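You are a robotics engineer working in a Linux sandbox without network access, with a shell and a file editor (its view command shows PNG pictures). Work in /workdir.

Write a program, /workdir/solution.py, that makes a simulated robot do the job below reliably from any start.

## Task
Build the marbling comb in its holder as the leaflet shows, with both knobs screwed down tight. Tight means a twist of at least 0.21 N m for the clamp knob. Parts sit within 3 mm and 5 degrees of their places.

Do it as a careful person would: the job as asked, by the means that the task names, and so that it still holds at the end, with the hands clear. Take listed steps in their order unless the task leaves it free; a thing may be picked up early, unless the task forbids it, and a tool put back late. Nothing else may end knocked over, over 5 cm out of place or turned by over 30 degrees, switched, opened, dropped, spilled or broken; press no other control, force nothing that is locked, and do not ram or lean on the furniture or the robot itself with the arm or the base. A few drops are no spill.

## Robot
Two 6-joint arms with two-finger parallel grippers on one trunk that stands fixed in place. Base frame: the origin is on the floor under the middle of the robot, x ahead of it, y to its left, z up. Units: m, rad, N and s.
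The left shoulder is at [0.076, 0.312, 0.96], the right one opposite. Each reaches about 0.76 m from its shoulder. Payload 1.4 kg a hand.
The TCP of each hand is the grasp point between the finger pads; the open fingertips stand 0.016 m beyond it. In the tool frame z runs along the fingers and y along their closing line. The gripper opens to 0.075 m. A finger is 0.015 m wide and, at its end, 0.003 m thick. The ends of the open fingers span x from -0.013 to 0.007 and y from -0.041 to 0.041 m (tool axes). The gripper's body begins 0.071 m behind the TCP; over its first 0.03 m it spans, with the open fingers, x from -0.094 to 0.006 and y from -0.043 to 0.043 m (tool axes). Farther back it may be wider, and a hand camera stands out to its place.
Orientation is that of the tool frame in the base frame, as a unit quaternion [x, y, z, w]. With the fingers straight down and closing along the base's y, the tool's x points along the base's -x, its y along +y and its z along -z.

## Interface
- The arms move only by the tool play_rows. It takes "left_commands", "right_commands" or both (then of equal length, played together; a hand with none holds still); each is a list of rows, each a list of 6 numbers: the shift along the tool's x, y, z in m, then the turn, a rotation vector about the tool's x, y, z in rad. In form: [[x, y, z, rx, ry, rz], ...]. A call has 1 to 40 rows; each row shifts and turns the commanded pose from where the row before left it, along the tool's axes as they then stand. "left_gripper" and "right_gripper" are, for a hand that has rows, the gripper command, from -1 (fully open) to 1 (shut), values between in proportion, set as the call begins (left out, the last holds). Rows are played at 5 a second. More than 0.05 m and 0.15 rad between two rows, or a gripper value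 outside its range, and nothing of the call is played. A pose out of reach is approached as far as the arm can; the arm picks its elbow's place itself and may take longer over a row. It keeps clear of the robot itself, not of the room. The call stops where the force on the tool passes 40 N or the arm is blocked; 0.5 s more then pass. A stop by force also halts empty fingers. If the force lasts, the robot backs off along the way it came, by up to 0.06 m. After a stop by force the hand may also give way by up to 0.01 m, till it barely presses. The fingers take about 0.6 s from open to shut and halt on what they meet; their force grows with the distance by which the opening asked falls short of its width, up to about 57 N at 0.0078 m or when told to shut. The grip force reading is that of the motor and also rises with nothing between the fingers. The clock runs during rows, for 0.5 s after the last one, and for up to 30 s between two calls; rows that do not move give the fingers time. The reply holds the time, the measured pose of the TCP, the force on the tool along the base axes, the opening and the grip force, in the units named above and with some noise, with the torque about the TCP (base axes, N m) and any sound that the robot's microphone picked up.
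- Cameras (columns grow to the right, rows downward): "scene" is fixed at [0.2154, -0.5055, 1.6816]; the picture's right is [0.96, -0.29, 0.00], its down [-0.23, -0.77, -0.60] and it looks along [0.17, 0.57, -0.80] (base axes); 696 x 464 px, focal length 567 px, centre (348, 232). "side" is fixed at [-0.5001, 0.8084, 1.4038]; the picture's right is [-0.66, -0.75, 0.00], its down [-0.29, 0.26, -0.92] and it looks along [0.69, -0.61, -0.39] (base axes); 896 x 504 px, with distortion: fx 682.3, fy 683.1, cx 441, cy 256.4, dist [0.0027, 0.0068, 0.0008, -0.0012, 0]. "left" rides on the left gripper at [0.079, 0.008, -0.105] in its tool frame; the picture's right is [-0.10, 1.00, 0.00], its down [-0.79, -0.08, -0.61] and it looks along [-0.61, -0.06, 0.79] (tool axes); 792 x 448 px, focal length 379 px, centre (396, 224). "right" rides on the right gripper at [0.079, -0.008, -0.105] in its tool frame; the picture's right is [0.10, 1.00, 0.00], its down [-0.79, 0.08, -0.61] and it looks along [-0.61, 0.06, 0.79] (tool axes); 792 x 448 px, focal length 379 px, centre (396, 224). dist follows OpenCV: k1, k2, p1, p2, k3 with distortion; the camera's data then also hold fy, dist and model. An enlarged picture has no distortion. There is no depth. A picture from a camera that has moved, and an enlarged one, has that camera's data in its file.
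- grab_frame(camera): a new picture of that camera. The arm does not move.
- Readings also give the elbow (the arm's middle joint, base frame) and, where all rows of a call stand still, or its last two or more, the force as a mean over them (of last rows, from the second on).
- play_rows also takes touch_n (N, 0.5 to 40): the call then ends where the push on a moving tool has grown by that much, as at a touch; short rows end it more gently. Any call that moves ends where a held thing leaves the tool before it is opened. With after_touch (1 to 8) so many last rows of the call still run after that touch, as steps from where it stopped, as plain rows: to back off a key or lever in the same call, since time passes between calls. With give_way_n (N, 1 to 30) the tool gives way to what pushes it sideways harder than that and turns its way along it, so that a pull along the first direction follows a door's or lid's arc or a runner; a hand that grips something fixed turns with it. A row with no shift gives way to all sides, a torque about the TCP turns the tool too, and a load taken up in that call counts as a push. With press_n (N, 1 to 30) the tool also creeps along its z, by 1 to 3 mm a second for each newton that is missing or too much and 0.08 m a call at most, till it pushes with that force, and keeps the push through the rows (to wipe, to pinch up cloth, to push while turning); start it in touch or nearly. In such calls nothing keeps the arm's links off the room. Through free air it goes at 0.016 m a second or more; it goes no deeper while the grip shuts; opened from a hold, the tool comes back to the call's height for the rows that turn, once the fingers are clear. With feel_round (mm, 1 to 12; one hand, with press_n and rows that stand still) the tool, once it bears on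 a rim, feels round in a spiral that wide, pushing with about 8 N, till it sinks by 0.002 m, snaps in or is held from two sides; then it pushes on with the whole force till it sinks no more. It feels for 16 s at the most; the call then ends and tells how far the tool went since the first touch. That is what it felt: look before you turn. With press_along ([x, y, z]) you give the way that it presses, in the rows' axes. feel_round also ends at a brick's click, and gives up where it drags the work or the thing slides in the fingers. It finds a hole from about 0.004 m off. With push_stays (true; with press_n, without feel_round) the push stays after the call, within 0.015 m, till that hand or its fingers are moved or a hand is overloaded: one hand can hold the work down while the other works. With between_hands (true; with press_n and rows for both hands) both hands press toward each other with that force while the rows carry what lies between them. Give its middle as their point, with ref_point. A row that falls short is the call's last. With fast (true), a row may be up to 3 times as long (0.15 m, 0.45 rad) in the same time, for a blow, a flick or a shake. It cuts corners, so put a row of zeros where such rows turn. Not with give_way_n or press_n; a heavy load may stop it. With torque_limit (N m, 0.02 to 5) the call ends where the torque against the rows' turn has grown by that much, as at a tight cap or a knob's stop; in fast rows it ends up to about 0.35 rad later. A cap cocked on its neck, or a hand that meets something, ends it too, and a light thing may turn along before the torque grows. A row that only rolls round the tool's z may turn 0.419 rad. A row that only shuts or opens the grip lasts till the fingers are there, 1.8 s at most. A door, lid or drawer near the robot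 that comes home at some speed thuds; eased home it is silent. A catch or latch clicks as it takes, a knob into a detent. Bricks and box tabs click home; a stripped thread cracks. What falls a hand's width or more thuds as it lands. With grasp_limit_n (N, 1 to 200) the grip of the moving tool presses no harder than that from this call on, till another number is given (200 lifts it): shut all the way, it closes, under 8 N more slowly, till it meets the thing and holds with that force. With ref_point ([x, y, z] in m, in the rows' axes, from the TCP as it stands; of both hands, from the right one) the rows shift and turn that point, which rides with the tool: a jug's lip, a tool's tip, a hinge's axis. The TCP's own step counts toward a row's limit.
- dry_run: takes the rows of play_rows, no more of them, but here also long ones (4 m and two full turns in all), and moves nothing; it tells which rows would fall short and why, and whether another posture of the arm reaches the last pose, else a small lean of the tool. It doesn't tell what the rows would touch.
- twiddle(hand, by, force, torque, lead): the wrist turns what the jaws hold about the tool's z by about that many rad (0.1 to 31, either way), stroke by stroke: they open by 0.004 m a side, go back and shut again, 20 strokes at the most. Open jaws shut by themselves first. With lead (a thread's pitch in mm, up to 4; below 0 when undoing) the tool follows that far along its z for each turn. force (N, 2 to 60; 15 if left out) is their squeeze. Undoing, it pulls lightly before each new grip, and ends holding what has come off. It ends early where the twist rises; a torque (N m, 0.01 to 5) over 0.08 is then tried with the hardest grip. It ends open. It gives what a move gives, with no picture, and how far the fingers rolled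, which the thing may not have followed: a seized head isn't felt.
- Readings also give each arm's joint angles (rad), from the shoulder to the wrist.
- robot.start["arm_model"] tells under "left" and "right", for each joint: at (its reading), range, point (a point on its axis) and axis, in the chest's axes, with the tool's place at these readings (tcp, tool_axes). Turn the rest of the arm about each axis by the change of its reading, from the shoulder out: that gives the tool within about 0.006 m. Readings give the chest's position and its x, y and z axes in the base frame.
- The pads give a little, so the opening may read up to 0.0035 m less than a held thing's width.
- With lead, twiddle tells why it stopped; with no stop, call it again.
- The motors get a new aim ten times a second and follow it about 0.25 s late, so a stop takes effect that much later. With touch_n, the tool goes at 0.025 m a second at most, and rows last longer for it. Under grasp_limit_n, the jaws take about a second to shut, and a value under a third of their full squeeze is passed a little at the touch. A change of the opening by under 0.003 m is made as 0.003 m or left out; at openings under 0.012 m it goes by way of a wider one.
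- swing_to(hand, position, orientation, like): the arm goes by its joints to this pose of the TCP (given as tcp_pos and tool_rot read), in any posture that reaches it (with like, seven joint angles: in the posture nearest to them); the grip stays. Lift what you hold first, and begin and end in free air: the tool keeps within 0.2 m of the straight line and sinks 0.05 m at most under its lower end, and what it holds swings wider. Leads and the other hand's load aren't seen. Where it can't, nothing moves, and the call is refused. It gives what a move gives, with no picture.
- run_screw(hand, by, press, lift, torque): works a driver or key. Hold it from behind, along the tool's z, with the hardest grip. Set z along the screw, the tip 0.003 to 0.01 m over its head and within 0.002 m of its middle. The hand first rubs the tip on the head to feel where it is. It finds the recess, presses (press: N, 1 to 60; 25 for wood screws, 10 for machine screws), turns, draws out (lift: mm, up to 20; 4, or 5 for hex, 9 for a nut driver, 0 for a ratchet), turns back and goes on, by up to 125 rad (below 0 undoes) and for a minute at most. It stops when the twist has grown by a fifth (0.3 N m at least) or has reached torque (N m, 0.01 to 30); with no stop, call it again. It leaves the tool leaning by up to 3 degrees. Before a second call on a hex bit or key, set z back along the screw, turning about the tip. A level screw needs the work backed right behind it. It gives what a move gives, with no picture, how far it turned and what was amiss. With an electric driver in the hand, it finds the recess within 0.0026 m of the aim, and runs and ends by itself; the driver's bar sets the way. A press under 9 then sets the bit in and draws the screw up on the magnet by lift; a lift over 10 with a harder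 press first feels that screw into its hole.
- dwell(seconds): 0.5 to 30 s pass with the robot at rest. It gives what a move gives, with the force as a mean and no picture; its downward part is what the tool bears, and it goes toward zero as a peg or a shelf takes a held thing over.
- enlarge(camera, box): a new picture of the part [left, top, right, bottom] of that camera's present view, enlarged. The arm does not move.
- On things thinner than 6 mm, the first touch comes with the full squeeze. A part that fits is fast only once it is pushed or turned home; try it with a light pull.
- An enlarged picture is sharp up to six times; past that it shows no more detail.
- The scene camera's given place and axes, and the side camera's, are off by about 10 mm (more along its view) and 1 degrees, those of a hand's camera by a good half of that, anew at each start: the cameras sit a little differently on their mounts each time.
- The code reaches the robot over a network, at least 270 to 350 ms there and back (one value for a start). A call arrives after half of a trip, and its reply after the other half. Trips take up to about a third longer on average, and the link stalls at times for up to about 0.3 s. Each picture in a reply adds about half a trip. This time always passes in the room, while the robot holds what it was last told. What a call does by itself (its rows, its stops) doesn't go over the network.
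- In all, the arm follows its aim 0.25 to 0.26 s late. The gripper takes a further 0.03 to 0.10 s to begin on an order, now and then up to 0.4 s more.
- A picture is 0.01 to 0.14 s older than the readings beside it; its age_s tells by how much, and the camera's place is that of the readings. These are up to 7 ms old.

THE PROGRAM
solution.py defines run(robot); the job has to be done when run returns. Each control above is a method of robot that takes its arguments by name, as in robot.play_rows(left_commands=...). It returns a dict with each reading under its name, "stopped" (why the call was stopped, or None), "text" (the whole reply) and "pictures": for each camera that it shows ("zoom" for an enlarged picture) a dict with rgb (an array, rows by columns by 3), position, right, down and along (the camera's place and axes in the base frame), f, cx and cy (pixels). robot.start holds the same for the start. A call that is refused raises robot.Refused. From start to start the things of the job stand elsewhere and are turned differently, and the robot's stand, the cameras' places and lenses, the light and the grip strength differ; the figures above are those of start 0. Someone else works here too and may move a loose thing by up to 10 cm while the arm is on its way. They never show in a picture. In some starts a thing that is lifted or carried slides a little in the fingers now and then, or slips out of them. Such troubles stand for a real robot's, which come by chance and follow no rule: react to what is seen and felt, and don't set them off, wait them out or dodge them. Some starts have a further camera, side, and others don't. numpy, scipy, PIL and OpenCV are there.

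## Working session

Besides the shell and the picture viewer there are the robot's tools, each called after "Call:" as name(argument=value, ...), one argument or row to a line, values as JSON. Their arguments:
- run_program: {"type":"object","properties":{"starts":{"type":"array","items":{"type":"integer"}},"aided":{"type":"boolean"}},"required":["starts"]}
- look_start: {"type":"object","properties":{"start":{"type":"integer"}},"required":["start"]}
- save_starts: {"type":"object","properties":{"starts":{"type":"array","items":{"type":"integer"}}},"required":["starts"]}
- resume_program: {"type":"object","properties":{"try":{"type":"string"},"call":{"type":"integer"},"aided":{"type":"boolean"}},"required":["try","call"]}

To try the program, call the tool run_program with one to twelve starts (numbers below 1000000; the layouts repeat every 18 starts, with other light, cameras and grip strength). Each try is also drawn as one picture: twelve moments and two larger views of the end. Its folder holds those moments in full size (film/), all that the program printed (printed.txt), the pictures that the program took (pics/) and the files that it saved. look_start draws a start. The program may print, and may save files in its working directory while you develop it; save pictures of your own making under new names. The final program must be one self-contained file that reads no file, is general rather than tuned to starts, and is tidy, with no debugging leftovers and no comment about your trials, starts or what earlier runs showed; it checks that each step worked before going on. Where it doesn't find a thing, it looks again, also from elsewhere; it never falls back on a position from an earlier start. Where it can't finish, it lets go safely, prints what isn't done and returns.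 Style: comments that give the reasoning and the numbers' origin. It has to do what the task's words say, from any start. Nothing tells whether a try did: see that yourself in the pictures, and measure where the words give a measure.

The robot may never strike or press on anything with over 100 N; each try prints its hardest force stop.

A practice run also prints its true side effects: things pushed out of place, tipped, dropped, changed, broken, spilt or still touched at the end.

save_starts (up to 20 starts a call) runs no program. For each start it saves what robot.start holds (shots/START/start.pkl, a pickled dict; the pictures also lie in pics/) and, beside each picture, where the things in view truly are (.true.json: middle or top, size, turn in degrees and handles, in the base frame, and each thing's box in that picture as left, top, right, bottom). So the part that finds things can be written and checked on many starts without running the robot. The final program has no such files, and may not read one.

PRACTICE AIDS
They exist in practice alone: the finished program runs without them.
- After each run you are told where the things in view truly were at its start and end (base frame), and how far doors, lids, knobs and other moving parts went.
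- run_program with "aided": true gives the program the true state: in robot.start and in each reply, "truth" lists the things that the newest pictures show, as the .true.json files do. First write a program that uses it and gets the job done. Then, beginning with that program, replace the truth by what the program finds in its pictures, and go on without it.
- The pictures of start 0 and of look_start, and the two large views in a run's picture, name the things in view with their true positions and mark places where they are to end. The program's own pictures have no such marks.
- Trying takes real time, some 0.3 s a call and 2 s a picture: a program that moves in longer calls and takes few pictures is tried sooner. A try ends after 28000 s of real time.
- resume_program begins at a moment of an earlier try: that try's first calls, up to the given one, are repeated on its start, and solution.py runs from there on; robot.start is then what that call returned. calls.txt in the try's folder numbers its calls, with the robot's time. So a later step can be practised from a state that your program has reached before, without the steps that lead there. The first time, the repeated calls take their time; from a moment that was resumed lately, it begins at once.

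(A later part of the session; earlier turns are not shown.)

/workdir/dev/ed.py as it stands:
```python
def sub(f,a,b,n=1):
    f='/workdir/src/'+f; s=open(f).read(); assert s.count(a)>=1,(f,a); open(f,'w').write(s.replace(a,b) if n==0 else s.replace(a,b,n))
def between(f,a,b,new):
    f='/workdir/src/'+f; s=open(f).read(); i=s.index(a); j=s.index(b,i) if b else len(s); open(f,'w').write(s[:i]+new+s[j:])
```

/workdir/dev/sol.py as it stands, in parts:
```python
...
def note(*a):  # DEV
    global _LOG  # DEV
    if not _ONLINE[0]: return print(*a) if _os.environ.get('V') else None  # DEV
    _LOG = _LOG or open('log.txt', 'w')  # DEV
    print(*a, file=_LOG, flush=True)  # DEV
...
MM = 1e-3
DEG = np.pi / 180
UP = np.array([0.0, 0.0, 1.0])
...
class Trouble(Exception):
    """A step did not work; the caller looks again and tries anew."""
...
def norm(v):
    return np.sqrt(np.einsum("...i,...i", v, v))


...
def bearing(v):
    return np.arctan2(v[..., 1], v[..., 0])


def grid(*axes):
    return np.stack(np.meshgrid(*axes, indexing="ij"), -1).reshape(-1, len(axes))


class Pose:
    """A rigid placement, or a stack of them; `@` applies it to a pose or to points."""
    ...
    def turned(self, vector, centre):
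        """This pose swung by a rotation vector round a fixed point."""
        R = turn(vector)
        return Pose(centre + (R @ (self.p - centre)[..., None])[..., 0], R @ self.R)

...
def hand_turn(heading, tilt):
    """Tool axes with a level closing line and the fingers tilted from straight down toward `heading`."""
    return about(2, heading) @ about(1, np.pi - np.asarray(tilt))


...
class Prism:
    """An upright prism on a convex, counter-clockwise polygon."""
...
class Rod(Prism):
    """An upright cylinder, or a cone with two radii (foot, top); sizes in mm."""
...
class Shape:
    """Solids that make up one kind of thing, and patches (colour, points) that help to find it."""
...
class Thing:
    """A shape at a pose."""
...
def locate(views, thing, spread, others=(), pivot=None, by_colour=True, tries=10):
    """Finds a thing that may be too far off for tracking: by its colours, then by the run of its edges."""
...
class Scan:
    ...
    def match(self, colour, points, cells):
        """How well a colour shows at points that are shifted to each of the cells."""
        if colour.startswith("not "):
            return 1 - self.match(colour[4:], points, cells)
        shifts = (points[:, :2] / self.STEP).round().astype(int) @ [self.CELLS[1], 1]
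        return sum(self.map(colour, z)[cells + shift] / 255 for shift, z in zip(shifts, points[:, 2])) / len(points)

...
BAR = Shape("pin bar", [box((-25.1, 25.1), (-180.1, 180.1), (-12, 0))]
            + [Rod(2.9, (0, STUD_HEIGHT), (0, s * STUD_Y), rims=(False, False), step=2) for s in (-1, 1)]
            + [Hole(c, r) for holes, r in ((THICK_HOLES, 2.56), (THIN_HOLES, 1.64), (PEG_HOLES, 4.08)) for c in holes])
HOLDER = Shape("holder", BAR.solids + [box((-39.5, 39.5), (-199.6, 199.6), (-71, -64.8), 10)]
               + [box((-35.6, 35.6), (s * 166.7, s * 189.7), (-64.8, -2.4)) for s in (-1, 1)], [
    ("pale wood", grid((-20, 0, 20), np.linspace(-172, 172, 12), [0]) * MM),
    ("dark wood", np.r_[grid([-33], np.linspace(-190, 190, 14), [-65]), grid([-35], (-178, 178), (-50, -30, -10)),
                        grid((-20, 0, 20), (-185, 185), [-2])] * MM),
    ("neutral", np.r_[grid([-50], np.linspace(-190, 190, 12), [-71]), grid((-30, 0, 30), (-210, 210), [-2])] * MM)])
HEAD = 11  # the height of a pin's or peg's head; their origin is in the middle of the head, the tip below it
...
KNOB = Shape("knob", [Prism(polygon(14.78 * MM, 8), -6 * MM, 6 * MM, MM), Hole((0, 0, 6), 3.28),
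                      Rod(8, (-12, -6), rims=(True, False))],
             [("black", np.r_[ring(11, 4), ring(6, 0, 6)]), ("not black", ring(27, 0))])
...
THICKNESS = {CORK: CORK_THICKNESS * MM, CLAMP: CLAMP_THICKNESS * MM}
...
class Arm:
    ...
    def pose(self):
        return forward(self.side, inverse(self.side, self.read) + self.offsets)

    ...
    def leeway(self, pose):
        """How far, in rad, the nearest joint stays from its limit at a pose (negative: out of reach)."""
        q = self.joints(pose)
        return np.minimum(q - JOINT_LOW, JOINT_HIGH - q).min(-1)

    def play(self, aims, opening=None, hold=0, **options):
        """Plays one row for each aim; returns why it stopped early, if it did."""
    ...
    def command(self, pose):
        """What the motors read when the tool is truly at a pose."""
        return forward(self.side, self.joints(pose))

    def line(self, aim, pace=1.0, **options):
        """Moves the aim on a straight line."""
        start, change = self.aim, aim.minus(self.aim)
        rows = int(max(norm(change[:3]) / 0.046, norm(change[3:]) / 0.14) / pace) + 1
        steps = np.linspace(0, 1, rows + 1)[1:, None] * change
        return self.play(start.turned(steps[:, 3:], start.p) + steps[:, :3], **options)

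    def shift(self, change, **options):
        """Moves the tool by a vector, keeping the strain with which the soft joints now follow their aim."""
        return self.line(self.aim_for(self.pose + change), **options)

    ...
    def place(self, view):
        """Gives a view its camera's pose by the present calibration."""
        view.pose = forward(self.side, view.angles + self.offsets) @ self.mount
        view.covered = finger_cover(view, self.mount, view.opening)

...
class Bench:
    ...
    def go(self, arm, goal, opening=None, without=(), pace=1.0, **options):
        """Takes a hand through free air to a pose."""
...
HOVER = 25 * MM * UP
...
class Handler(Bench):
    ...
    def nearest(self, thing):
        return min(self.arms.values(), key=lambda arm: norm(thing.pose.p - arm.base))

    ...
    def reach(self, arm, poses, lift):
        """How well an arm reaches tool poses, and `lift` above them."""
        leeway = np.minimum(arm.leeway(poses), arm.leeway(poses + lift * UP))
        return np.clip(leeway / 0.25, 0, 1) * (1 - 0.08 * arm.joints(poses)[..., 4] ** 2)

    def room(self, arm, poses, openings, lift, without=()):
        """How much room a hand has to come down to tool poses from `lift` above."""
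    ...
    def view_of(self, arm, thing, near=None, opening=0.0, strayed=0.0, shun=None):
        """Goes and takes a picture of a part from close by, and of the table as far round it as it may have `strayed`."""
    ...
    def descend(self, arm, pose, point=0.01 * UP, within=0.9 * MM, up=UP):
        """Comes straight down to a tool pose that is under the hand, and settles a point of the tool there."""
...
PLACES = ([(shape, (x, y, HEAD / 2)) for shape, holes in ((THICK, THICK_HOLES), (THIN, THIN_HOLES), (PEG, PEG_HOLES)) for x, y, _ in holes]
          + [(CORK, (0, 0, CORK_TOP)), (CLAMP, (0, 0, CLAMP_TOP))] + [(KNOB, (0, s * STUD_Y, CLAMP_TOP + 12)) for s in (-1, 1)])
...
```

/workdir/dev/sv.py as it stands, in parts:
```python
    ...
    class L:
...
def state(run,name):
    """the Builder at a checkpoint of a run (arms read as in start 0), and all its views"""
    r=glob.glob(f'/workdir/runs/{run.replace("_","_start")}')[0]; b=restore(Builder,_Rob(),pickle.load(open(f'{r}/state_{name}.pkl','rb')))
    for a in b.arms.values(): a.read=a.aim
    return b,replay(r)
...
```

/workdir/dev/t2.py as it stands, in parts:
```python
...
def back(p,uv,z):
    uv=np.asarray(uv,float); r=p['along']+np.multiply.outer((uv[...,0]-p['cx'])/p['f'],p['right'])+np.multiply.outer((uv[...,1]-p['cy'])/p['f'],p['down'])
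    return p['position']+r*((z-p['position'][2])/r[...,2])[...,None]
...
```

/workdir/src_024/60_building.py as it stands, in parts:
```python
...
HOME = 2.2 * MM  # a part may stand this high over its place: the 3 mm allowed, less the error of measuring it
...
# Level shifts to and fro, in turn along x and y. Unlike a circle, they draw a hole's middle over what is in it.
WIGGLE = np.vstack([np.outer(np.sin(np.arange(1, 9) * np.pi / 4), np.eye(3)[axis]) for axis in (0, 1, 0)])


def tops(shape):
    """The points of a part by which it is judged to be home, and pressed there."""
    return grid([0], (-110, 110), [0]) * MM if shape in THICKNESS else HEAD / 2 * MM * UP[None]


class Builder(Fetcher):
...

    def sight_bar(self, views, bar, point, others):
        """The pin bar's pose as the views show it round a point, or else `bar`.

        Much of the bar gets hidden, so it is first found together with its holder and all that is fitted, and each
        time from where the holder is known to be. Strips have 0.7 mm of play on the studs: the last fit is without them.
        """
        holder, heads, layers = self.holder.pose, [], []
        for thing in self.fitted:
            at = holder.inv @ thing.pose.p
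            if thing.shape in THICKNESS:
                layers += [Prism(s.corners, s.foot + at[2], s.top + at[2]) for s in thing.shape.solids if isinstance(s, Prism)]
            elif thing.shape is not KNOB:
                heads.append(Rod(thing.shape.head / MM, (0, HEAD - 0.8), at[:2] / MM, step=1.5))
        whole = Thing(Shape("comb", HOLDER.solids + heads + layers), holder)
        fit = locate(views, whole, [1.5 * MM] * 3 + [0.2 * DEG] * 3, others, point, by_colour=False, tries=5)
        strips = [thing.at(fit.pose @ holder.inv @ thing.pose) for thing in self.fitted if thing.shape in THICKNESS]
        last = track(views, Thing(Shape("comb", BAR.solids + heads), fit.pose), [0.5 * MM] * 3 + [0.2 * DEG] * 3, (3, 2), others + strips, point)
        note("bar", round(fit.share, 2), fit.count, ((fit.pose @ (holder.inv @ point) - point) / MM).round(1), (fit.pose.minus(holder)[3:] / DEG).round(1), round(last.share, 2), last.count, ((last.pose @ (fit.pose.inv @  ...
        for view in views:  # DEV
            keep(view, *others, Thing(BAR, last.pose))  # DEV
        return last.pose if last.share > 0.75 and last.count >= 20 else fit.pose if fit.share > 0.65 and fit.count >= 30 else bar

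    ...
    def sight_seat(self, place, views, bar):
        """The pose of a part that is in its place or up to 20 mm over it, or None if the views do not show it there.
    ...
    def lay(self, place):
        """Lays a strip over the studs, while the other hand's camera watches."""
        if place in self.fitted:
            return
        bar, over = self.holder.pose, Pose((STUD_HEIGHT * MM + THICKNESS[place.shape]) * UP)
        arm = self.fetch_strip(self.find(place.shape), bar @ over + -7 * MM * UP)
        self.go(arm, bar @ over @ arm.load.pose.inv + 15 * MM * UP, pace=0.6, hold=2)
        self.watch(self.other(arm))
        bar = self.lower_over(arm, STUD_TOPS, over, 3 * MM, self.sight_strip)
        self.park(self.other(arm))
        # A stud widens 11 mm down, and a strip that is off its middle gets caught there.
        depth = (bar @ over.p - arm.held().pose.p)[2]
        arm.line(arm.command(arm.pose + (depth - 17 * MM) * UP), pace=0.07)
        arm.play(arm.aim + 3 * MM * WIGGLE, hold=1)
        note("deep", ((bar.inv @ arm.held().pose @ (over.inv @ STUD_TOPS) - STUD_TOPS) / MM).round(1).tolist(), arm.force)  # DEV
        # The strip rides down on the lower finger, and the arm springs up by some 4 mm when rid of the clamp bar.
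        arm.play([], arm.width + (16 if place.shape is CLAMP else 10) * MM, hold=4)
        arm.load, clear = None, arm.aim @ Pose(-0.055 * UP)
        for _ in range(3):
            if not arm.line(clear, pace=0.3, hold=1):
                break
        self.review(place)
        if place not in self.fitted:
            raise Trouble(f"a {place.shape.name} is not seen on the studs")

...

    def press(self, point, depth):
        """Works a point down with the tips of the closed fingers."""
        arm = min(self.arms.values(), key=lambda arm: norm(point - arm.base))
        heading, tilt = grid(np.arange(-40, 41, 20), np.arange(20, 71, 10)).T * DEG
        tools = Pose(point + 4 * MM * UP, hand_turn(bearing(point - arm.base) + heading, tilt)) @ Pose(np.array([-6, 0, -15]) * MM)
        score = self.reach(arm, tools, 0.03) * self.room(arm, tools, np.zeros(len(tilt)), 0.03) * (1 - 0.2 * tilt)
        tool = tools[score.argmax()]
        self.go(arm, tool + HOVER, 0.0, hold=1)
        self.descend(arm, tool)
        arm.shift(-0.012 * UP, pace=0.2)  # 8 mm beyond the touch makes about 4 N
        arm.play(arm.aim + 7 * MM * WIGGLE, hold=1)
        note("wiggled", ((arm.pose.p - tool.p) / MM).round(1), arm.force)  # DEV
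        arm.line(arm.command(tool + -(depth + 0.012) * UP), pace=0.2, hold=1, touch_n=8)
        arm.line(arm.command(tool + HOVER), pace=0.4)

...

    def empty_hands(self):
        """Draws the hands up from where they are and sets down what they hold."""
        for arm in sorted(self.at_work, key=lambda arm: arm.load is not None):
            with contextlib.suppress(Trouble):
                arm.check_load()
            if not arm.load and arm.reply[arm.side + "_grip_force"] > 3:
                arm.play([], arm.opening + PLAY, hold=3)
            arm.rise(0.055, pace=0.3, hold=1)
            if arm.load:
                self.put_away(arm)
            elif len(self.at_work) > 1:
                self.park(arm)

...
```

```bash
cd /workdir/dev; cat > t70.py <<'EOF'
from sv import *
import re
PERCHED = Pose(np.array([-1.5,0,0])*MM) @ Pose().turned(np.array([0,11*DEG,0]), np.array([25,0,-12])*MM)
print(PERCHED.p/MM, (PERCHED@np.array([0,0,.013]))/MM)
def test(b,view,place):
    holder, heads, layers = b.holder.pose, [], []
    for thing in b.fitted+[place]:
        at = holder.inv @ thing.pose.p
        if thing.shape in THICKNESS:
            layers += [Prism(s.corners, s.foot + at[2], s.top + at[2]) for s in thing.shape.solids if isinstance(s, Prism)]
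        elif thing.shape is not KNOB:
            heads.append(Rod(thing.shape.head / MM, (0, HEAD - 0.8), at[:2] / MM, step=1.5))
    comb=Shape('comb',BAR.solids+heads+layers)
    F=[locate([view],Thing(comb,holder@H),[1.5*MM]*3+[0.3*DEG,0.7*DEG,0.3*DEG],pivot=holder.p,by_colour=False,tries=4) for H in (Pose(),PERCHED)]
    return ' | '.join(f'{f.share:.2f} {f.count:3d} {f.score:.2f}' for f in F)
for run in sys.argv[1:]:
    log=open(f'/workdir/runs/{run.replace("_","_start")}/log.txt').read().splitlines(); v=None; n=0
    for l in log:
        if l.startswith('view '): v=int(l.split()[1])
        m=re.match(r'seated (cork strip|clamp bar)',l)
        if m and n<5:
            n+=1; k=15 if 'cork' in l else 16
            try: b,L=state(run,'near' if k==15 else 'done15')
            except FileNotFoundError: continue
            sh,at=PLACES[k]; place=Thing(sh,b.holder.pose@Pose(np.array(at)*MM))
            print(run,v,l[:70].ljust(70),test(b,L[v],place),flush=True)
EOF
(python t70.py 024_97 024_101 024_91 024_93 023_72 023_74 023_76 > /tmp/a.txt &  python t70.py 023_77 023_78 023_80 023_81 023_83 023_88 023_89 > /tmp/b.txt; wait); cat /tmp/a.txt /tmp/b.txt
```

```text
[1.249  0.     4.5498] [ 3.7295  0.     17.3109]
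024_97 62 seated cork strip 0.99 268 0 [-0.   0.  -0.4 -0.1 -0.1 -0.1]           0.95 434 0.83 | 0.54 259 0.50
024_97 71 seated clamp bar 0.58 219 0 [-1.7 -0.5 15.  -0.2 -2.7  0.1]            0.53 308 0.41 | 0.84 510 0.78
024_97 72 seated clamp bar 0.59 212 0 [ 1.3  0.9  1.7 -0.  -3.6  0.1]            0.45 219 0.37 | 0.86 495 0.79
024_97 83 seated clamp bar 0.64 227 0 [ 1.7 -0.7 10.   1.   5.   1.3]            0.46 273 0.41 | 0.87 529 0.79
024_97 94 seated clamp bar 0.58 201 0 [-0.6  0.  15.  -0.3 -2.8 -0.1]            0.49 275 0.40 | 0.88 508 0.80
024_101 67 seated cork strip 1.0 253 0 [-0.1  0.1 -0.4  0.   0.4  0.1]            0.90 401 0.78 | 0.61 314 0.51
024_101 80 seated clamp bar 0.63 226 0 [-0.6  0.4 15.4  0.1 -2.4 -0.2]            0.51 251 0.44 | 0.81 483 0.75
024_101 81 seated clamp bar 0.59 206 0 [-0.1  0.3 15.3  0.1 -2.  -0.1]            0.47 216 0.43 | 0.83 454 0.76
024_101 93 seated clamp bar 0.65 213 0 [-1.   1.2 15.9  0.3 -1.7  0.2]            0.50 237 0.39 | 0.83 453 0.77
024_101 105 seated clamp bar 0.48 174 0 [ 1.4  0.7 13.8  0.1  0.2  0.1]            0.45 199 0.39 | 0.83 450 0.78
024_91 59 seated cork strip 0.98 246 0 [-0.  -0.5 -0.4 -0.   0.  -0.1]           0.95 417 0.83 | 0.68 315 0.59
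024_91 69 seated clamp bar 0.91 246 0 [-0.4  0.4 -0.5 -0.1 -0.6 -0.1]            0.88 440 0.73 | 0.42 246 0.41
024_93 77 seated cork strip 0.98 261 0 [ 0.  -0.3 -0.4 -0.1 -0.1 -0.1]           0.96 433 0.83 | 0.61 280 0.49
024_93 88 seated clamp bar 0.91 245 0 [ 0.7  0.2 -0.8 -0.2  0.1 -0.3]            0.90 505 0.77 | 0.56 327 0.44
023_72 153 seated cork strip 0.86 204 0 [ 0.7 -0.8 16.2  0.   1.3 -0. ]           0.65  97 0.58 | 0.55  93 0.47
023_72 154 seated cork strip 1.0 274 0 [ 0.  -0.3 -0.4 -0.1  0.  -0.2]            0.92 468 0.79 | 0.53 304 0.46
023_72 158 seated clamp bar 0.43 141 0 [-1.3  0.9  0.2  5.1  1.6 -0.2]            0.69 419 0.62 | 0.50 333 0.46
023_72 184 seated clamp bar 0.87 263 0 [-0.9 -0.3 12.2 -0.3 -0.6 -0.1]            0.62 126 0.60 | 0.44 104 0.41
023_72 185 seated clamp bar 0.53 177 0 [ 0.4  0.1 10.6  2.3  3.6  0.2]            0.49 145 0.42 | 0.52 202 0.46
023_74 163 seated cork strip 0.86 196 0 [-0.3  0.6 -0.3 -0.  -0.   0.1]           0.78 102 0.73 | 0.65  98 0.58
023_74 173 seated clamp bar 0.89 212 0 [-0.4 -1.  -0.4  0.1  0.1  0.2]            0.76 156 0.71 | 0.46 109 0.42
023_76 132 seated cork strip 0.46 99 0 [-0.4  0.2 -9.2  1.3  0.   0. ]            0.71 339 0.64 | 0.53 275 0.44
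023_76 145 seated cork strip 0.46 104 0 [ 0.1 -0.1  6.7  3.8 -0.1  0.1]           0.71 299 0.63 | 0.52 242 0.43
023_76 165 seated cork strip 0.85 190 0 [-0.1  0.5 15.6  0.3  0.   0. ]           0.55  76 0.53 | 0.54  92 0.45
023_76 166 seated cork strip 0.95 226 0 [-0.2  0.2 16.  -0.1 -0.1 -0.1]           0.70 266 0.63 | 0.52 319 0.45
023_76 167 seated cork strip 0.98 253 0 [-0.2  0.6 16.  -0.   0.  -0.1]           0.75 384 0.68 | 0.67 369 0.57
[1.249  0.     4.5498] [ 3.7295  0.     17.3109]
023_77 149 seated cork strip 0.99 232 0 [-0.3  0.3 -0.4 -0.   0.  -0. ]           0.78 116 0.71 | 0.48  81 0.43
023_77 161 seated clamp bar 0.85 263 0 [-0.1 -0.3 13.   0.1  3.9 -0.1]            0.43  86 0.37 | 0.39  88 0.32
023_77 162 seated clamp bar 0.86 294 0 [ 0.7 -1.2 11.7  0.   3.4  0.2]            0.48 235 0.46 | 0.54 322 0.47
023_77 163 seated clamp bar 0.93 342 0 [ 2.4 -0.3 12.7  0.3  3.7 -0.3]            0.57 174 0.52 | 0.44 208 0.44
023_77 164 seated clamp bar 0.89 309 0 [ 0.8 -1.2 11.7  0.1  3.1  0.2]            0.59 354 0.54 | 0.47 308 0.46
023_78 175 seated cork strip 0.96 233 0 [-1.   0.9 15.4 -5.4 -4.2 -0.4]           0.41  50 0.34 | 0.43  56 0.33
023_78 176 seated cork strip 0.99 291 0 [-0.5  0.5 15.2 -5.3 -3.6 -0.1]           0.74 383 0.67 | 0.61 343 0.53
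023_78 177 seated cork strip 0.99 267 0 [ 1.   0.  -0.4 -0.   0.2  0. ]           0.94 494 0.82 | 0.61 369 0.53
023_78 191 seated clamp bar 0.79 234 0 [-0.6 -0.7  7.3 -2.3 -0.3  0. ]            0.48  97 0.42 | 0.30  67 0.24
023_78 192 seated clamp bar 0.86 303 0 [-0.6 -0.7  6.3 -2.4 -1.2  0.2]            0.65 346 0.61 | 0.47 281 0.42
023_80 167 seated cork strip 0.82 191 0 [ 0.1 -0.4 -0.4  0.1  0.1 -0. ]           0.92 152 0.79 | 0.36  77 0.33
023_80 181 seated clamp bar 0.82 181 0 [ 0.4  0.3 -0.6 -0.   0.1  0. ]            0.90 167 0.75 | 0.39  80 0.31
023_81 185 seated cork strip 0.96 209 0 [ 0.  -0.6 -0.4  0.1 -0.   0.1]           0.86 119 0.78 | 0.46  70 0.37
023_81 211 seated clamp bar 0.74 184 0 [-0.6  0.4 -0.6  0.   0.2  0.1]            0.53 114 0.48 | 0.26  66 0.24
023_83 161 seated cork strip 1.0 203 0 [ 1.1  0.5 14.8 -0.3  0.1  0.1]            0.51  29 0.51 | 0.64  59 0.58
023_83 162 seated cork strip 0.9 237 0 [ 0.7  0.6 15.8 -0.  -0.2  0.3]            0.68 340 0.61 | 0.58 341 0.50
023_83 163 seated cork strip 0.99 263 0 [-0.2 -0.2 -0.6 -0.1  0.  -0.1]           0.84 343 0.70 | 0.48 222 0.43
023_83 175 seated clamp bar 0.89 239 0 [-0.8 -0.8  6.9  2.5  0.2  0.1]            0.50  65 0.47 | 0.36  66 0.30
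023_83 176 seated clamp bar 0.93 327 0 [-0.4 -0.   6.3  2.3 -0.5 -0. ]            0.69 421 0.59 | 0.43 291 0.38
023_88 161 seated cork strip 0.87 194 0 [-0.4 -0.6 -0.4  0.1  0.3  0.1]           0.74  93 0.68 | 0.56  78 0.47
023_88 214 seated clamp bar 0.46 162 0 [ 0.6  0.5  4.7 -0.7  1.8  0.1]            0.54 250 0.50 | 0.54 289 0.48
023_88 240 seated clamp bar 0.88 234 0 [-1.7 -1.4  7.6  2.7 -0.3  0.3]            0.48  69 0.35 | 0.32  56 0.28
023_88 241 seated clamp bar 0.91 275 0 [-0.1 -0.7 -1.   0.3 -0.4  0.4]            0.82 501 0.73 | 0.52 347 0.45
023_89 161 seated cork strip 0.57 109 0 [-0.2  1.1  6.5  2.4  0.9 -0.1]           0.68  97 0.62 | 0.61  94 0.52
023_89 162 seated cork strip 0.45 122 0 [ 0.2 -0.4  1.8 -2.  -0.5 -0.2]           0.71 360 0.62 | 0.53 293 0.44
023_89 178 seated cork strip 0.37 100 0 [-0.5 -0.6  4.3 -2.4  0.5 -0. ]           0.69 295 0.60 | 0.52 247 0.42
023_89 192 seated cork strip 0.39 106 0 [-1.  -0.4 11.4  3.2  2.4 -0.1]           0.73 378 0.65 | 0.50 317 0.43
023_89 206 seated cork strip 0.39 111 0 [-0.1 -0.5  0.7 -1.8  0.6  0. ]           0.72 369 0.65 | 0.54 297 0.45
```

```bash
cd /workdir; ls shots/0 shots/0/pics | head -30; python -c "
import json,glob
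for f in glob.glob('shots/0/pics/*scene*.true.json'):
    for t in json.load(open(f)):
        print(t if 'pin' not in str(t.get('name')) else t.get('name'))
" | cut -c1-250 | head -40
```

```text
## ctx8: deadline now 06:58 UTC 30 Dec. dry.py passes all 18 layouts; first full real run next
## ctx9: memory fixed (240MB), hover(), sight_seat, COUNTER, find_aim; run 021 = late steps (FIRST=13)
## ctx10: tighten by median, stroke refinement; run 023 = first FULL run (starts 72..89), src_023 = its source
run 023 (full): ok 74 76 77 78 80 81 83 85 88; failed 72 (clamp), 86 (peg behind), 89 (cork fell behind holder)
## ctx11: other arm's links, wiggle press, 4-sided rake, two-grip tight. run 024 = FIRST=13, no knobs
shots/0:
pics
start.pkl

shots/0/pics:
000_left.json
000_left.png
000_left.true.json
000_right.json
000_right.png
000_right.true.json
000_scene.json
000_scene.png
000_scene.true.json
000_side.json
000_side.png
000_side.true.jsonTraceback (most recent call last):
  File "<string>", line 5, in <module>
    print(t if 'pin' not in str(t.get('name')) else t.get('name'))
                                ^^^^^
AttributeError: 'str' object has no attribute 'get'
```

```bash
cd /workdir; sed -n 1,200p src/40_bench.py
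```

```text
# ---------------------------------------------------------------- the bench

def spot(side, x, y, z, heading, tilt, roll=0):
    """A tool pose given for the left arm, in m and degrees (heading: toward the middle); mirrored for the right."""
    s = SIDE[side]
    return Pose([x, s * y, z], hand_turn(-s * heading * DEG, tilt * DEG) @ about(2, s * roll * DEG))


def resting(height, lean, count, period=2 * np.pi):
    """Poses over the base frame's origin, at `count` bearings."""
    return [Pose(height * UP, about(2, k * period / count) @ about(1, lean * DEG)) for k in range(count)]


# How each part usually rests, with its origin's height over the table. A pin or peg that lies leans on its head and tip.
LYING = {THICK: resting(5.9 * MM, 84.5, 12), THIN: resting(5.9 * MM, 84.5, 12), PEG: resting(7.5 * MM, 82, 12),
         KNOB: resting(12 * MM, 0, 2, np.pi / 4)}
RESTS = {THICK: resting(59.5 * MM, 0, 1), THIN: resting(59.5 * MM, 0, 1), PEG: resting(7.5 * MM, 82, 24),
         KNOB: LYING[KNOB] + resting(38 * MM, 0, 1), BLOCK: resting(26 * MM, 0, 45, np.pi), STRIP: resting(19 * MM, 0, 90, np.pi)}


def strip_rests(strip, table):
    """How a strip may lie where it is: on the rack, on the table, or propped on the rack's ends at about 20 degrees."""
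    rests = ((RACK_HEIGHT, 0), (0, 0), (7, -20), (7, 20))
    return [Pose(np.r_[strip.pose.p[:2], table + THICKNESS[strip.shape] + height * MM],
                 about(2, wrap(strip.pose.yaw, np.pi)) @ about(1, roll * DEG)) for height, roll in rests]


class Bench:
    """What stands on the table, how it is found and how a hand gets past it."""

    def __init__(self, robot):
        self.arms = {side: Arm(robot, side) for side in SIDE}
        self.calibration = Calibration(self.arms)
        self.loose, self.fitted, self.leaflet = [], [], None
        self.paint = {}  # for each kind of pin, the splashes on the table that look like its head
        self.misses = []  # things that a close look did not confirm
        self.at_work = set()  # the arms that are not parked at their sides

    @property
    def holder(self):
        return Thing(HOLDER, self.calibration.holder)

    @property
    def table(self):
        return self.holder.pose.p[2] - BAR_HEIGHT

    def leaflet_at(self, x, y):
        return Thing(LEAFLET, self.holder.pose @ Pose([x, y, 3 * MM - BAR_HEIGHT], about(1, LEAFLET_LEAN)))

    def things(self, without=()):
        """All that is known. Until the leaflet is found, it is taken to stand all along the holder's back."""
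        leaflets = [self.leaflet] if self.leaflet else [self.leaflet_at(0.04, y) for y in (-0.18, 0.18)]
        fixed = [self.holder, Thing(COUNTER, self.holder.pose)] + leaflets
        return [thing for thing in fixed + self.fitted + self.loose if thing not in without]

    def other(self, arm):
        return self.arms["left" if arm.side == "right" else "right"]

    def company(self, arm):
        """The other arm's links and hand, unless that arm waits at its side or will do so."""
        return self.other(arm).body() if len(self.at_work) > 1 else []

    def obstacles(self, arm, without=()):
        other, company = self.other(arm), self.company(arm)
        return self.things(without) + company + ([other.held()] if company and other.load else [])

    # ------------------------------------------------------------ keeping clear

    def clearance(self, arm, poses, opening, without=(), load=None, floor=0.0):
        """For a stack of tool poses: how far the hand, and a load in it, stay from the table and all things."""
        camera, opening = arm.mount @ (-CAMERA_BEHIND * MM * UP), np.broadcast_to(opening, len(poses.p))
        fingers = (poses @ hand_corners(opening))[..., 2].min(-1) + 3 * MM  # their tips may all but touch the table
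        lowest = np.minimum(fingers, (poses @ camera)[..., 2] - CAMERA_RADIUS * MM)
        gaps, things = lowest - self.table + floor, self.obstacles(arm, without)
        # The plate that carries the arms reaches 0.13 m ahead at shoulder height.
        for point, radius in ((camera, CAMERA_RADIUS * MM), (np.array([-0.044, 0, -0.085]), 0.05), (np.zeros(3), 0.04)):
            gaps = np.minimum(gaps, (poses @ point - [0.13, 0, 0.96])[..., ::2].max(-1) - radius)
        # Its foot reaches 0.15 m ahead up to a height of 0.85 m, and the robot keeps the wrist's joints 63 mm from that.
        wrist = link_ends(arm.side, arm.joints(poses))[:, 1:, ::2]
        gaps = np.minimum(gaps, norm((wrist - [0.15, 0.85]).clip(0)).min(-1) - 0.063)
        cloud = np.vstack([thing.pose @ thing.shape.skin for thing in things])
        middles = poses @ np.array([0, 0, -0.08])
        cloud = cloud[np.all((cloud > middles.min(0, initial=9) - 0.16) & (cloud < middles.max(0, initial=-9) + 0.16), 1)]
        tree = cKDTree(cloud)
        for k in np.flatnonzero(gaps > 0):
            near = cloud[tree.query_ball_point(middles[k], 0.15)]
            near = near[near[:, 2] > lowest[k] - 0.04]
            gaps[k] = hand_distance(poses[k].inv @ near, opening[k], camera).min(initial=min(gaps[k], 0.04))
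        if load:
            points = poses @ (load.pose @ load.shape.skin[::len(load.shape.skin) // 250 + 1])
            gaps = np.minimum(gaps, np.minimum(points[..., 2] - self.table, points[..., 0] - 0.13).min(-1))
            for thing in things:
                gaps = np.minimum(gaps, thing.distance(points).min(-1))
        return gaps

    def elbow_room(self, arm, poses):
        """For a stack of tool poses: how much nearer to the other arm the robot would let this one come.

        It keeps the middle line of each arm, from the elbow to the fingers and the camera, 65 mm from the other arm.
        """
        corners = np.concatenate([link_ends(arm.side, arm.joints(poses)), poses @ np.array([-0.02 * UP, arm.mount.p])], 1)
        line = np.concatenate(np.linspace(corners[:, :-1], corners[:, 1:], 4), 1)
        return np.min([np.ones(len(line))] + [thing.distance(line).min(-1) for thing in self.company(arm)], 0) - 0.065

    def detours(self, arm, start, goal):
        """Yields ways between two poses, as their corners in joint space: raised ever higher, then at random."""
        first, last, raising = arm.joints(start), arm.joints(goal), np.array([0, -1, 0, 1, 0, 0])  # keeps the tool's tilt
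        for up, down in sorted(grid(*[(0, 0.08, 0.17, 0.3, 0.45)] * 2), key=sum):
            yield [first] + [(q + by * raising).clip(JOINT_LOW, JOINT_HIGH) for q, by in ((first, up), (last, down)) if by] + [last]
        steps = RANDOM.uniform([0, 0.6], [0.6, 1], (2000, 2))[..., None] * goal.minus(start)
        scatter = np.linspace(0.03, 0.15, 2000)[:, None, None] * (RANDOM.normal(size=(2000, 2, 3)) + 0.7 * UP)
        vias = start.turned(steps[..., 3:], start.p) + steps[..., :3] + scatter
        fine = (arm.leeway(vias) > 0.05) & np.all((vias.p > [0.22, -0.55, 0.8]) & (vias.p < [0.75, 0.55, 1.2]), -1)
        corners = arm.joints(vias[fine.all(1)])
        for pair in corners[::len(corners) // 75 + 1]:
            yield [first, *pair, last]

    def route(self, arm, start, goal, opening, without=(), load=None):
        """Poses to swing through from start to goal, and the pace that is safe."""
        detours, best, most = self.detours(arm, start, goal), None, -1.0
        for tried in range(400):
            corners = np.array(next(detours, best))
            if tried > 100 and len(best) > 2:  # bend the best way so far
                corners = best.copy()
                corners[1:-1] = RANDOM.normal(best[1:-1], 0.05).clip(JOINT_LOW, JOINT_HIGH)
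            legs = [np.linspace(a, b, int(np.abs(b - a).max() / 0.03) + 2) for a, b in zip(corners, corners[1:])]
            poses = forward(arm.side, np.vstack(legs) + arm.offsets)
            from_ends = np.array([norm(poses.p - poses.p[k]) for k in (0, -1)])
            # Under way, the hand stays above whatever may have been put on the table unseen.
            floor = -np.minimum(0.055, 0.2 * from_ends.min(0))
            gaps = np.array([self.clearance(arm, poses, opening, without, load, floor), self.elbow_room(arm, poses)])

            def spare(wanted, widening):
                return np.min(gaps - np.minimum(wanted, (gaps[:, [0, -1], None] - 2 * MM + widening * from_ends).min(1)))

            # The arm cuts corners by up to a centimetre at speed, but less so near a move's ends.
            if spare(15 * MM, 0.25) >= 0:
                return forward(arm.side, corners[1:] + arm.offsets), 1.0
            if spare(7 * MM, 0.05) > most:
                best, most = corners, spare(7 * MM, 0.05)
            if tried >= 24 and most >= 0:
                break
        if most < -2 * MM:
            raise Trouble(f"there is no clear way for the {arm.side} hand")
        return forward(arm.side, best[1:] + arm.offsets), 0.35

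    def go(self, arm, goal, opening=None, without=(), pace=1.0, **options):
        """Takes a hand through free air to a pose."""
        if arm.leeway(goal) < 0:
            raise Trouble("a pose is out of reach")
        if arm not in self.at_work:  # unless both were set to work, one hand waits at its side
            for other in list(self.at_work):
                self.park(other)
            self.at_work.add(arm)
        if opening is not None and self.clearance(arm, arm.pose[None], opening)[0] < 6 * MM and opening < arm.opening - 3 * MM:
            arm.rise(0.03, pace=0.4)  # else the closing fingers would catch what they have just let go
        for _ in range(3):  # the robot may cut a swing short to keep clear of itself
            arm.find_aim()
            way, safe = self.route(arm, arm.pose, goal, max(arm.opening, opening or 0), without, arm.load)
            stopped = arm.swing(*way, pace=min(pace, safe), opening=opening, **options)
            arm.check_load()
            if stopped != "fell short":
                break
        if stopped:
            raise Trouble(f"the {arm.side} hand stopped on its way: {stopped}")

    def park(self, arm):
        self.go(arm, spot(arm.side, 0.28, 0.43, 0.98, 10, 12), hold=1)
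        self.at_work.remove(arm)

    # ------------------------------------------------------------ looking round

    def vantages(self, arm, points, count=500):
        """Random free poses of a hand, and how well its camera sees each of the points from there (0 to 1)."""
        x, y, z, heading, tilt, roll = RANDOM.uniform([0.22, -0.05, 0.9, -60, -10, -40], [0.66, 0.52, 1.03, 100, 50, 40], (8 * count, 6)).T
        s = SIDE[arm.side]
        poses = Pose(np.c_[x, s * y, z], hand_turn(-s * heading * DEG, tilt * DEG) @ about(2, roll * DEG))
        poses = poses[arm.leeway(poses) > 0.2][:count]
        poses = poses[self.clearance(arm, poses, 0.0, floor=-0.09) > 0.03]  # over whatever may stand unknown
        probe, values = arm.foresee(0.0), []
        for pose in poses:
            probe.pose = pose @ arm.mount
            seen = probe.shows(probe.project(points), 20)
            for thing in (self.holder, self.leaflet or self.leaflet_at(0.15, 0)):
                seen[seen] = ~thing.hides(probe.pose.p, points[seen], 4 * MM)
            values.append(seen * np.minimum(1, (0.32 / norm(points - probe.pose.p)) ** 2))
        return poses, np.array(values)

    def viewpoint(self, arm, points, opening, near=None, shun=None, without=()):
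        """A free pose from which a hand's camera sees the points well: close by, `near` a tool pose, and not from `shun`."""
        count, middle, probe = 4000, points.mean(0), arm.foresee(opening)
        aside = 260 if arm.load else 60  # a thing in the hand takes up the middle of the picture
        heading, tilt, roll, column, row, distance = RANDOM.uniform([-1.4, -0.2, -0.7, 396 - aside, 50, 0.15],
                                                                    [1.4, 1.1, 0.7, 396 + aside, 150, 0.5], (count, 6)).T
        R = hand_turn(bearing(middle - arm.base) + heading, tilt) @ about(2, roll)
        sight = unit(np.c_[np.c_[column, row] - probe.centre, np.full(count, probe.f)]) * distance[:, None]
        poses = Pose(middle - (R @ (arm.mount @ sight)[..., None])[..., 0], R)
        steep = unit((poses @ arm.mount).p - middle)[:, 2]
```

```bash
cd /workdir; cat dev/ed.py; cat > dev/p1.py <<'EOF'
from ed import *
F='60_building.py'
sub(F,'''WIGGLE = np.vstack([np.outer(np.sin(np.arange(1, 9) * np.pi / 4), np.eye(3)[axis]) for axis in (0, 1, 0)])
''','''WIGGLE = np.vstack([np.outer(np.sin(np.arange(1, 9) * np.pi / 4), np.eye(3)[axis]) for axis in (0, 1, 0)])
# The pin bar lies loose in the holder's pockets. A pull can leave its front edge on their lips, which are 9.6 mm high.
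ON_LIPS = Pose().turned(np.array([0, 11 * DEG, 0]), np.array([25, 0, -12]) * MM) + [-1.5 * MM, 0, 0]
''')
between(F,'    def sight_bar(self','''        fit = locate(views, whole''','''    def stack(self, things):
        """The solids, in the pin bar's frame, of the heads and of the strips among things that are in their places."""
        heads, layers = [], []
        for thing in things:
            at = self.holder.pose.inv @ thing.pose.p
            if thing.shape in THICKNESS:
                layers += [Prism(s.corners, s.foot + at[2], s.top + at[2]) for s in thing.shape.solids if isinstance(s, Prism)]
            elif thing.shape is not KNOB:
                heads.append(Rod(thing.shape.head / MM, (0, HEAD - 0.8), at[:2] / MM, step=1.5))
        return heads, layers

    def sight_bar(self, views, bar, point, others):
        """The pin bar's pose as the views show it round a point, or else `bar`.

        Much of the bar gets hidden, so it is first found together with its holder and all that is fitted, and each
        time from where the holder is known to be. Strips have 0.7 mm of play on the studs: the last fit is without them.
        """
        holder, (heads, layers) = self.holder.pose, self.stack(self.fitted)
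        whole = Thing(Shape("comb", HOLDER.solids + heads + layers), holder)
''')
between(F,'        # The strip rides down on the lower finger','        self.review(place)','''        arm.play([], arm.width + 12 * MM, hold=4)
        # The strip now rests on the lower finger, which rests on the layer below, and drawn straight out the finger would
        # tip the bar. So the arm eases off, and sways sideways three times as fast as it draws back.
        arm.load, eased, share = None, arm.command(arm.pose + MM * UP), np.linspace(0, 1, 17)[1:]
        ways = [eased @ Pose(np.c_[sway * np.sin(3 * np.pi * share), 0 * share, -0.034 * share]) for sway in (-0.018, 0.018)]
        arm.play(max(ways, key=lambda way: arm.leeway(way).min()))
        for _ in range(3):
            if not arm.line(eased @ Pose(-0.055 * UP), pace=0.3, hold=1):
                break
''')
between(F,'    def press(self','    def empty_hands','''    def point_at(self, point, tilts):
        """Brings the lowest corner of a hand's closed fingers down to a point. Returns the arm and the tool's pose."""
        arm = min(self.arms.values(), key=lambda arm: norm(point - arm.base))
        heading, tilt = grid(np.arange(-40, 41, 20), tilts).T * DEG
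        tools = Pose(point, hand_turn(bearing(point - arm.base) + heading, tilt)) @ Pose(np.array([-6, 0, -15]) * MM)
        score = self.reach(arm, tools, 0.03) * self.room(arm, tools, np.zeros(len(tilt)), 0.03) * (1 - 0.2 * tilt - 0.1 * heading ** 2)
        tool = tools[score.argmax()]
        self.go(arm, tool + HOVER, 0.0, hold=1)
        self.descend(arm, tool)
        return arm, tool

    def press(self, point, depth):
        """Works a point down with the tips of the closed fingers."""
        arm, tool = self.point_at(point + 4 * MM * UP, np.arange(20, 71, 10))
        arm.shift(-0.012 * UP, pace=0.2)  # 8 mm beyond the touch makes about 4 N
        arm.play(arm.aim + 7 * MM * WIGGLE, hold=1)
        note("wiggled", ((arm.pose.p - tool.p) / MM).round(1), arm.force)  # DEV
        arm.line(arm.command(tool + -(depth + 0.012) * UP), pace=0.2, hold=1, touch_n=8)
        arm.line(arm.command(tool + HOVER), pace=0.4)

    def on_lips(self, view, place):
        """Whether a view shows the pin bar, with all that it carries, tipped onto the front lips of its pockets."""
        comb, holder = Shape("comb", sum(self.stack(self.fitted + [place]), BAR.solids)), self.holder.pose
        flat, tipped = (locate([view], Thing(comb, pose), [1.5 * MM] * 3 + [0.3 * DEG, 0.7 * DEG, 0.3 * DEG], by_colour=False, tries=4)
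                        for pose in (holder, holder @ ON_LIPS))
        note("lips", round(flat.share, 2), round(flat.score, 2), round(tipped.share, 2), round(tipped.score, 2))  # DEV
        return tipped.share > 0.72 and tipped.score > flat.score + 0.1

    def push_bar_home(self):
        """Pushes on the pin bar's front face and draws it down, with some 8 N."""
        arm, tool = self.point_at(self.holder.pose @ (np.array([-38, 0, -3]) * MM), np.arange(50, 81, 10))
        arm.line(arm.command(tool + np.array([24, 0, -7]) * MM), pace=0.08, hold=2)
        note("pushed", ((arm.pose.p - tool.p) / MM).round(1), arm.force)  # DEV
        arm.line(arm.command(tool + np.array([-5, 0, -7]) * MM), pace=0.2, hold=1)

    def review(self, place):
        """Looks whether a part has got to its place after all, and presses it home if it stands high."""
        self.fitted, points = [thing for thing in self.fitted if thing is not place], tops(place.shape)
        for _ in range(6):
            view = self.view_of(self.nearest(place), place)
            if self.on_lips(view, place):
                self.push_bar_home()
                continue
            seen = self.sight_seat(place, [view], self.holder.pose)
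            if seen is None:
                return
            heights = (seen @ points - place.pose @ points)[:, 2]
            if place.shape is KNOB or heights.max() < HOME:
                self.fitted.append(place)
                return
            self.press((seen @ points)[heights.argmax()], heights.max())
        raise Trouble(f"a {place.shape.name} does not go home")

''')
EOF
cd dev; python p1.py; cd ..; python build.py lib; cat build.py; ls dev/e*.py; tail -n 20 dev/e19.py; grep -n "" runs/024_start97/calls.txt | sed -n 235,250p | cut -c1-150
```

```text
def sub(f,a,b,n=1):
    f='/workdir/src/'+f; s=open(f).read(); assert s.count(a)>=1,(f,a); open(f,'w').write(s.replace(a,b) if n==0 else s.replace(a,b,n))
def between(f,a,b,new):
    f='/workdir/src/'+f; s=open(f).read(); i=s.index(a); j=s.index(b,i) if b else len(s); open(f,'w').write(s[:i]+new+s[j:])
"""build.py [extra.py] -> solution.py and dev/sol.py ; build.py final -> stripped"""
import sys, glob
files=sorted(glob.glob('/workdir/src/[0-9]*.py'))
args=sys.argv[1:]
text=''.join(open(f).read() for f in files)
open('/workdir/dev/sol.py','w').write(text)
if args==['final']:
    text=''.join(l for l in text.splitlines(True) if not l.rstrip().endswith('# DEV'))
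elif args==['lib']: sys.exit()
else:
    import base64,pickle
    for a in args:
        if a.endswith('.pkl'): text+=f'\nSTATE=_pickle.loads(__import__("base64").b64decode({base64.b64encode(open(a,"rb").read())!r}))\n'; print('resume at call',pickle.load(open(a,'rb'))['calls'])
        else: text+='\n'+open(a).read()
open('/workdir/solution.py','w').write(text)
dev/e1.py
dev/e10.py
dev/e11.py
dev/e2.py
dev/e20.py
dev/e22.py
dev/e3.py
dev/e4.py
dev/e5.py
dev/e6.py
dev/e7.py
dev/e8.py
dev/e9.py
dev/ed.py
235:235 481.4 s play_rows
236:236 483.3 s play_rows
237:237 489.3 s play_rows
238:238 493.2 s play_rows
239:239 493.5 s enlarge
240:240 496.9 s play_rows
241:241 498.8 s play_rows
242:242 500.9 s play_rows
243:243 501.2 s enlarge
244:244 504.9 s play_rows
245:245 505.2 s grab_frame
246:246 509.0 s play_rows
247:247 509.3 s grab_frame
248:248 512.3 s play_rows
249:249 512.6 s grab_frame
250:250 514.4 s play_rowstail: cannot open 'dev/e19.py' for reading: No such file or directory
```

```bash
cd /workdir; tail -n 30 dev/e22.py dev/e11.py; grep -n "" runs/024_start101/calls.txt | grep -E " 7(3[0-9]|4[0-9])\.[0-9] s" | cut -c1-100
```

```text
==> dev/e22.py <==
def run(robot):
    _ONLINE[0], robot = True, Counting(robot)
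    b = Builder(robot)
    b.find_things(b.survey())
    L, R = b.arms['left'], b.arms['right']
    b.go(R, Pose([0.42, -0.10, 0.97], hand_turn(75 * DEG, 42 * DEG)), 0.0, hold=2)
    b.at_work.add(L)
    for heading, tilt, opening in ((0, 5, .026), (0, 5, .054), (-45, 5, .054), (-90, 5, .054), (-90, 5, .026), (-90, 5, 0.0), (-135, 0, .026), (45, 5, .026), (-90, 60, .026), (-90, 60, .054)):
        try:
            b.go(L, Pose([0.39, 0.04, 0.88], hand_turn(heading * DEG, tilt * DEG)), opening, hold=5)
            v = R.look(L.pose @ np.array([-0.03, 0, -0.05]), 0.34)
            keep(v, Thing(HAND, L.pose)); note('OPEN', L.opening)
        except Trouble as t: note('TROUBLE', t)

==> dev/e11.py <==
    for tilt in (45,55,65,75):
        grip=Pose(7*MM*UP,hand_turn(0,tilt*DEG).T); hs=np.arange(-90,91,5)*DEG+bearing(c-arm.base); T=level(c+3*MM*UP,hs)@grip.inv
        ok=np.minimum(arm.leeway(T),arm.leeway(T+.012*UP))>.05
        if ok.any(): ok[ok]=b.clearance(arm,T[ok],.042)>2*MM
        for v,g in itertools.groupby(range(len(hs)),lambda i:ok[i]):
            g=list(g)
            if v and (best is None or len(g)>best[0]+2): best=len(g),tilt,grip,hs[g[0]],hs[g[-1]]
    n,tilt,grip,lo,hi=best; note('arc',tilt,round(lo/DEG),round(hi/DEG))
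    first=hi-(hi-knob.pose.yaw)%(np.pi/4); span=min(2,int((first-lo)/(np.pi/4)))*np.pi/4
    def at(h,dz=0): return level(np.r_[c[:2],knob.pose.p[2]+3*MM+dz],h)@grip.inv
    arm.shift(0.03*UP,pace=0.4); b.descend(arm,at(first),0.042); checkpoint(b,f'stroke{k}')
    for i in range(12):
        hs=np.linspace(first,first-span,int(span/0.13)+2)
        arm.play([],0.0,hold=3,grasp_limit_n=10); note('grip',round(arm.opening/MM,1))
        arm.play([arm.command(at(h,-2*MM)) for h in hs],hold=2); e=arm.pose.minus(at(hs[-1]))/UNITS
        note('stroke',i,round(span/DEG),e.round(1),round(arm.opening/MM,1),arm.force,arm.torque)
        arm.play([arm.aim]*4+[arm.command(at(h)) for h in hs[::-1]],0.042,hold=2)
        if i%2: see()
def run(robot):
    _ONLINE[0]=True
    b=Builder(Counting(robot)); views=b.survey(); b.find_things(views); checkpoint(b,'survey')
    try:
        for peg,hole in zip(sorted([t for t in b.loose if t.shape is PEG],key=lambda t:t.pose.p[1]),PEG_HOLES): b.insert(peg,hole)
        checkpoint(b,'pegs')
        b.lay(b.find(CORK),15); checkpoint(b,'cork')
        b.lay(b.find(CLAMP),26.5); checkpoint(b,'clamp')
        knob=min([t for t in b.loose if t.shape is KNOB],key=lambda t:min(norm(t.pose.p-a.base) for a in b.arms.values()))
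        knob_on(b,knob,int(knob.pose.p[1]>0))
    except Trouble as t:
        print(t); note('TROUBLE',t)
308:308 732.3 s play_rows
309:309 734.1 s play_rows
310:310 735.9 s play_rows
311:311 741.8 s play_rows
312:312 745.6 s play_rows
313:313 745.9 s enlarge
314:314 749.3 s play_rows
```

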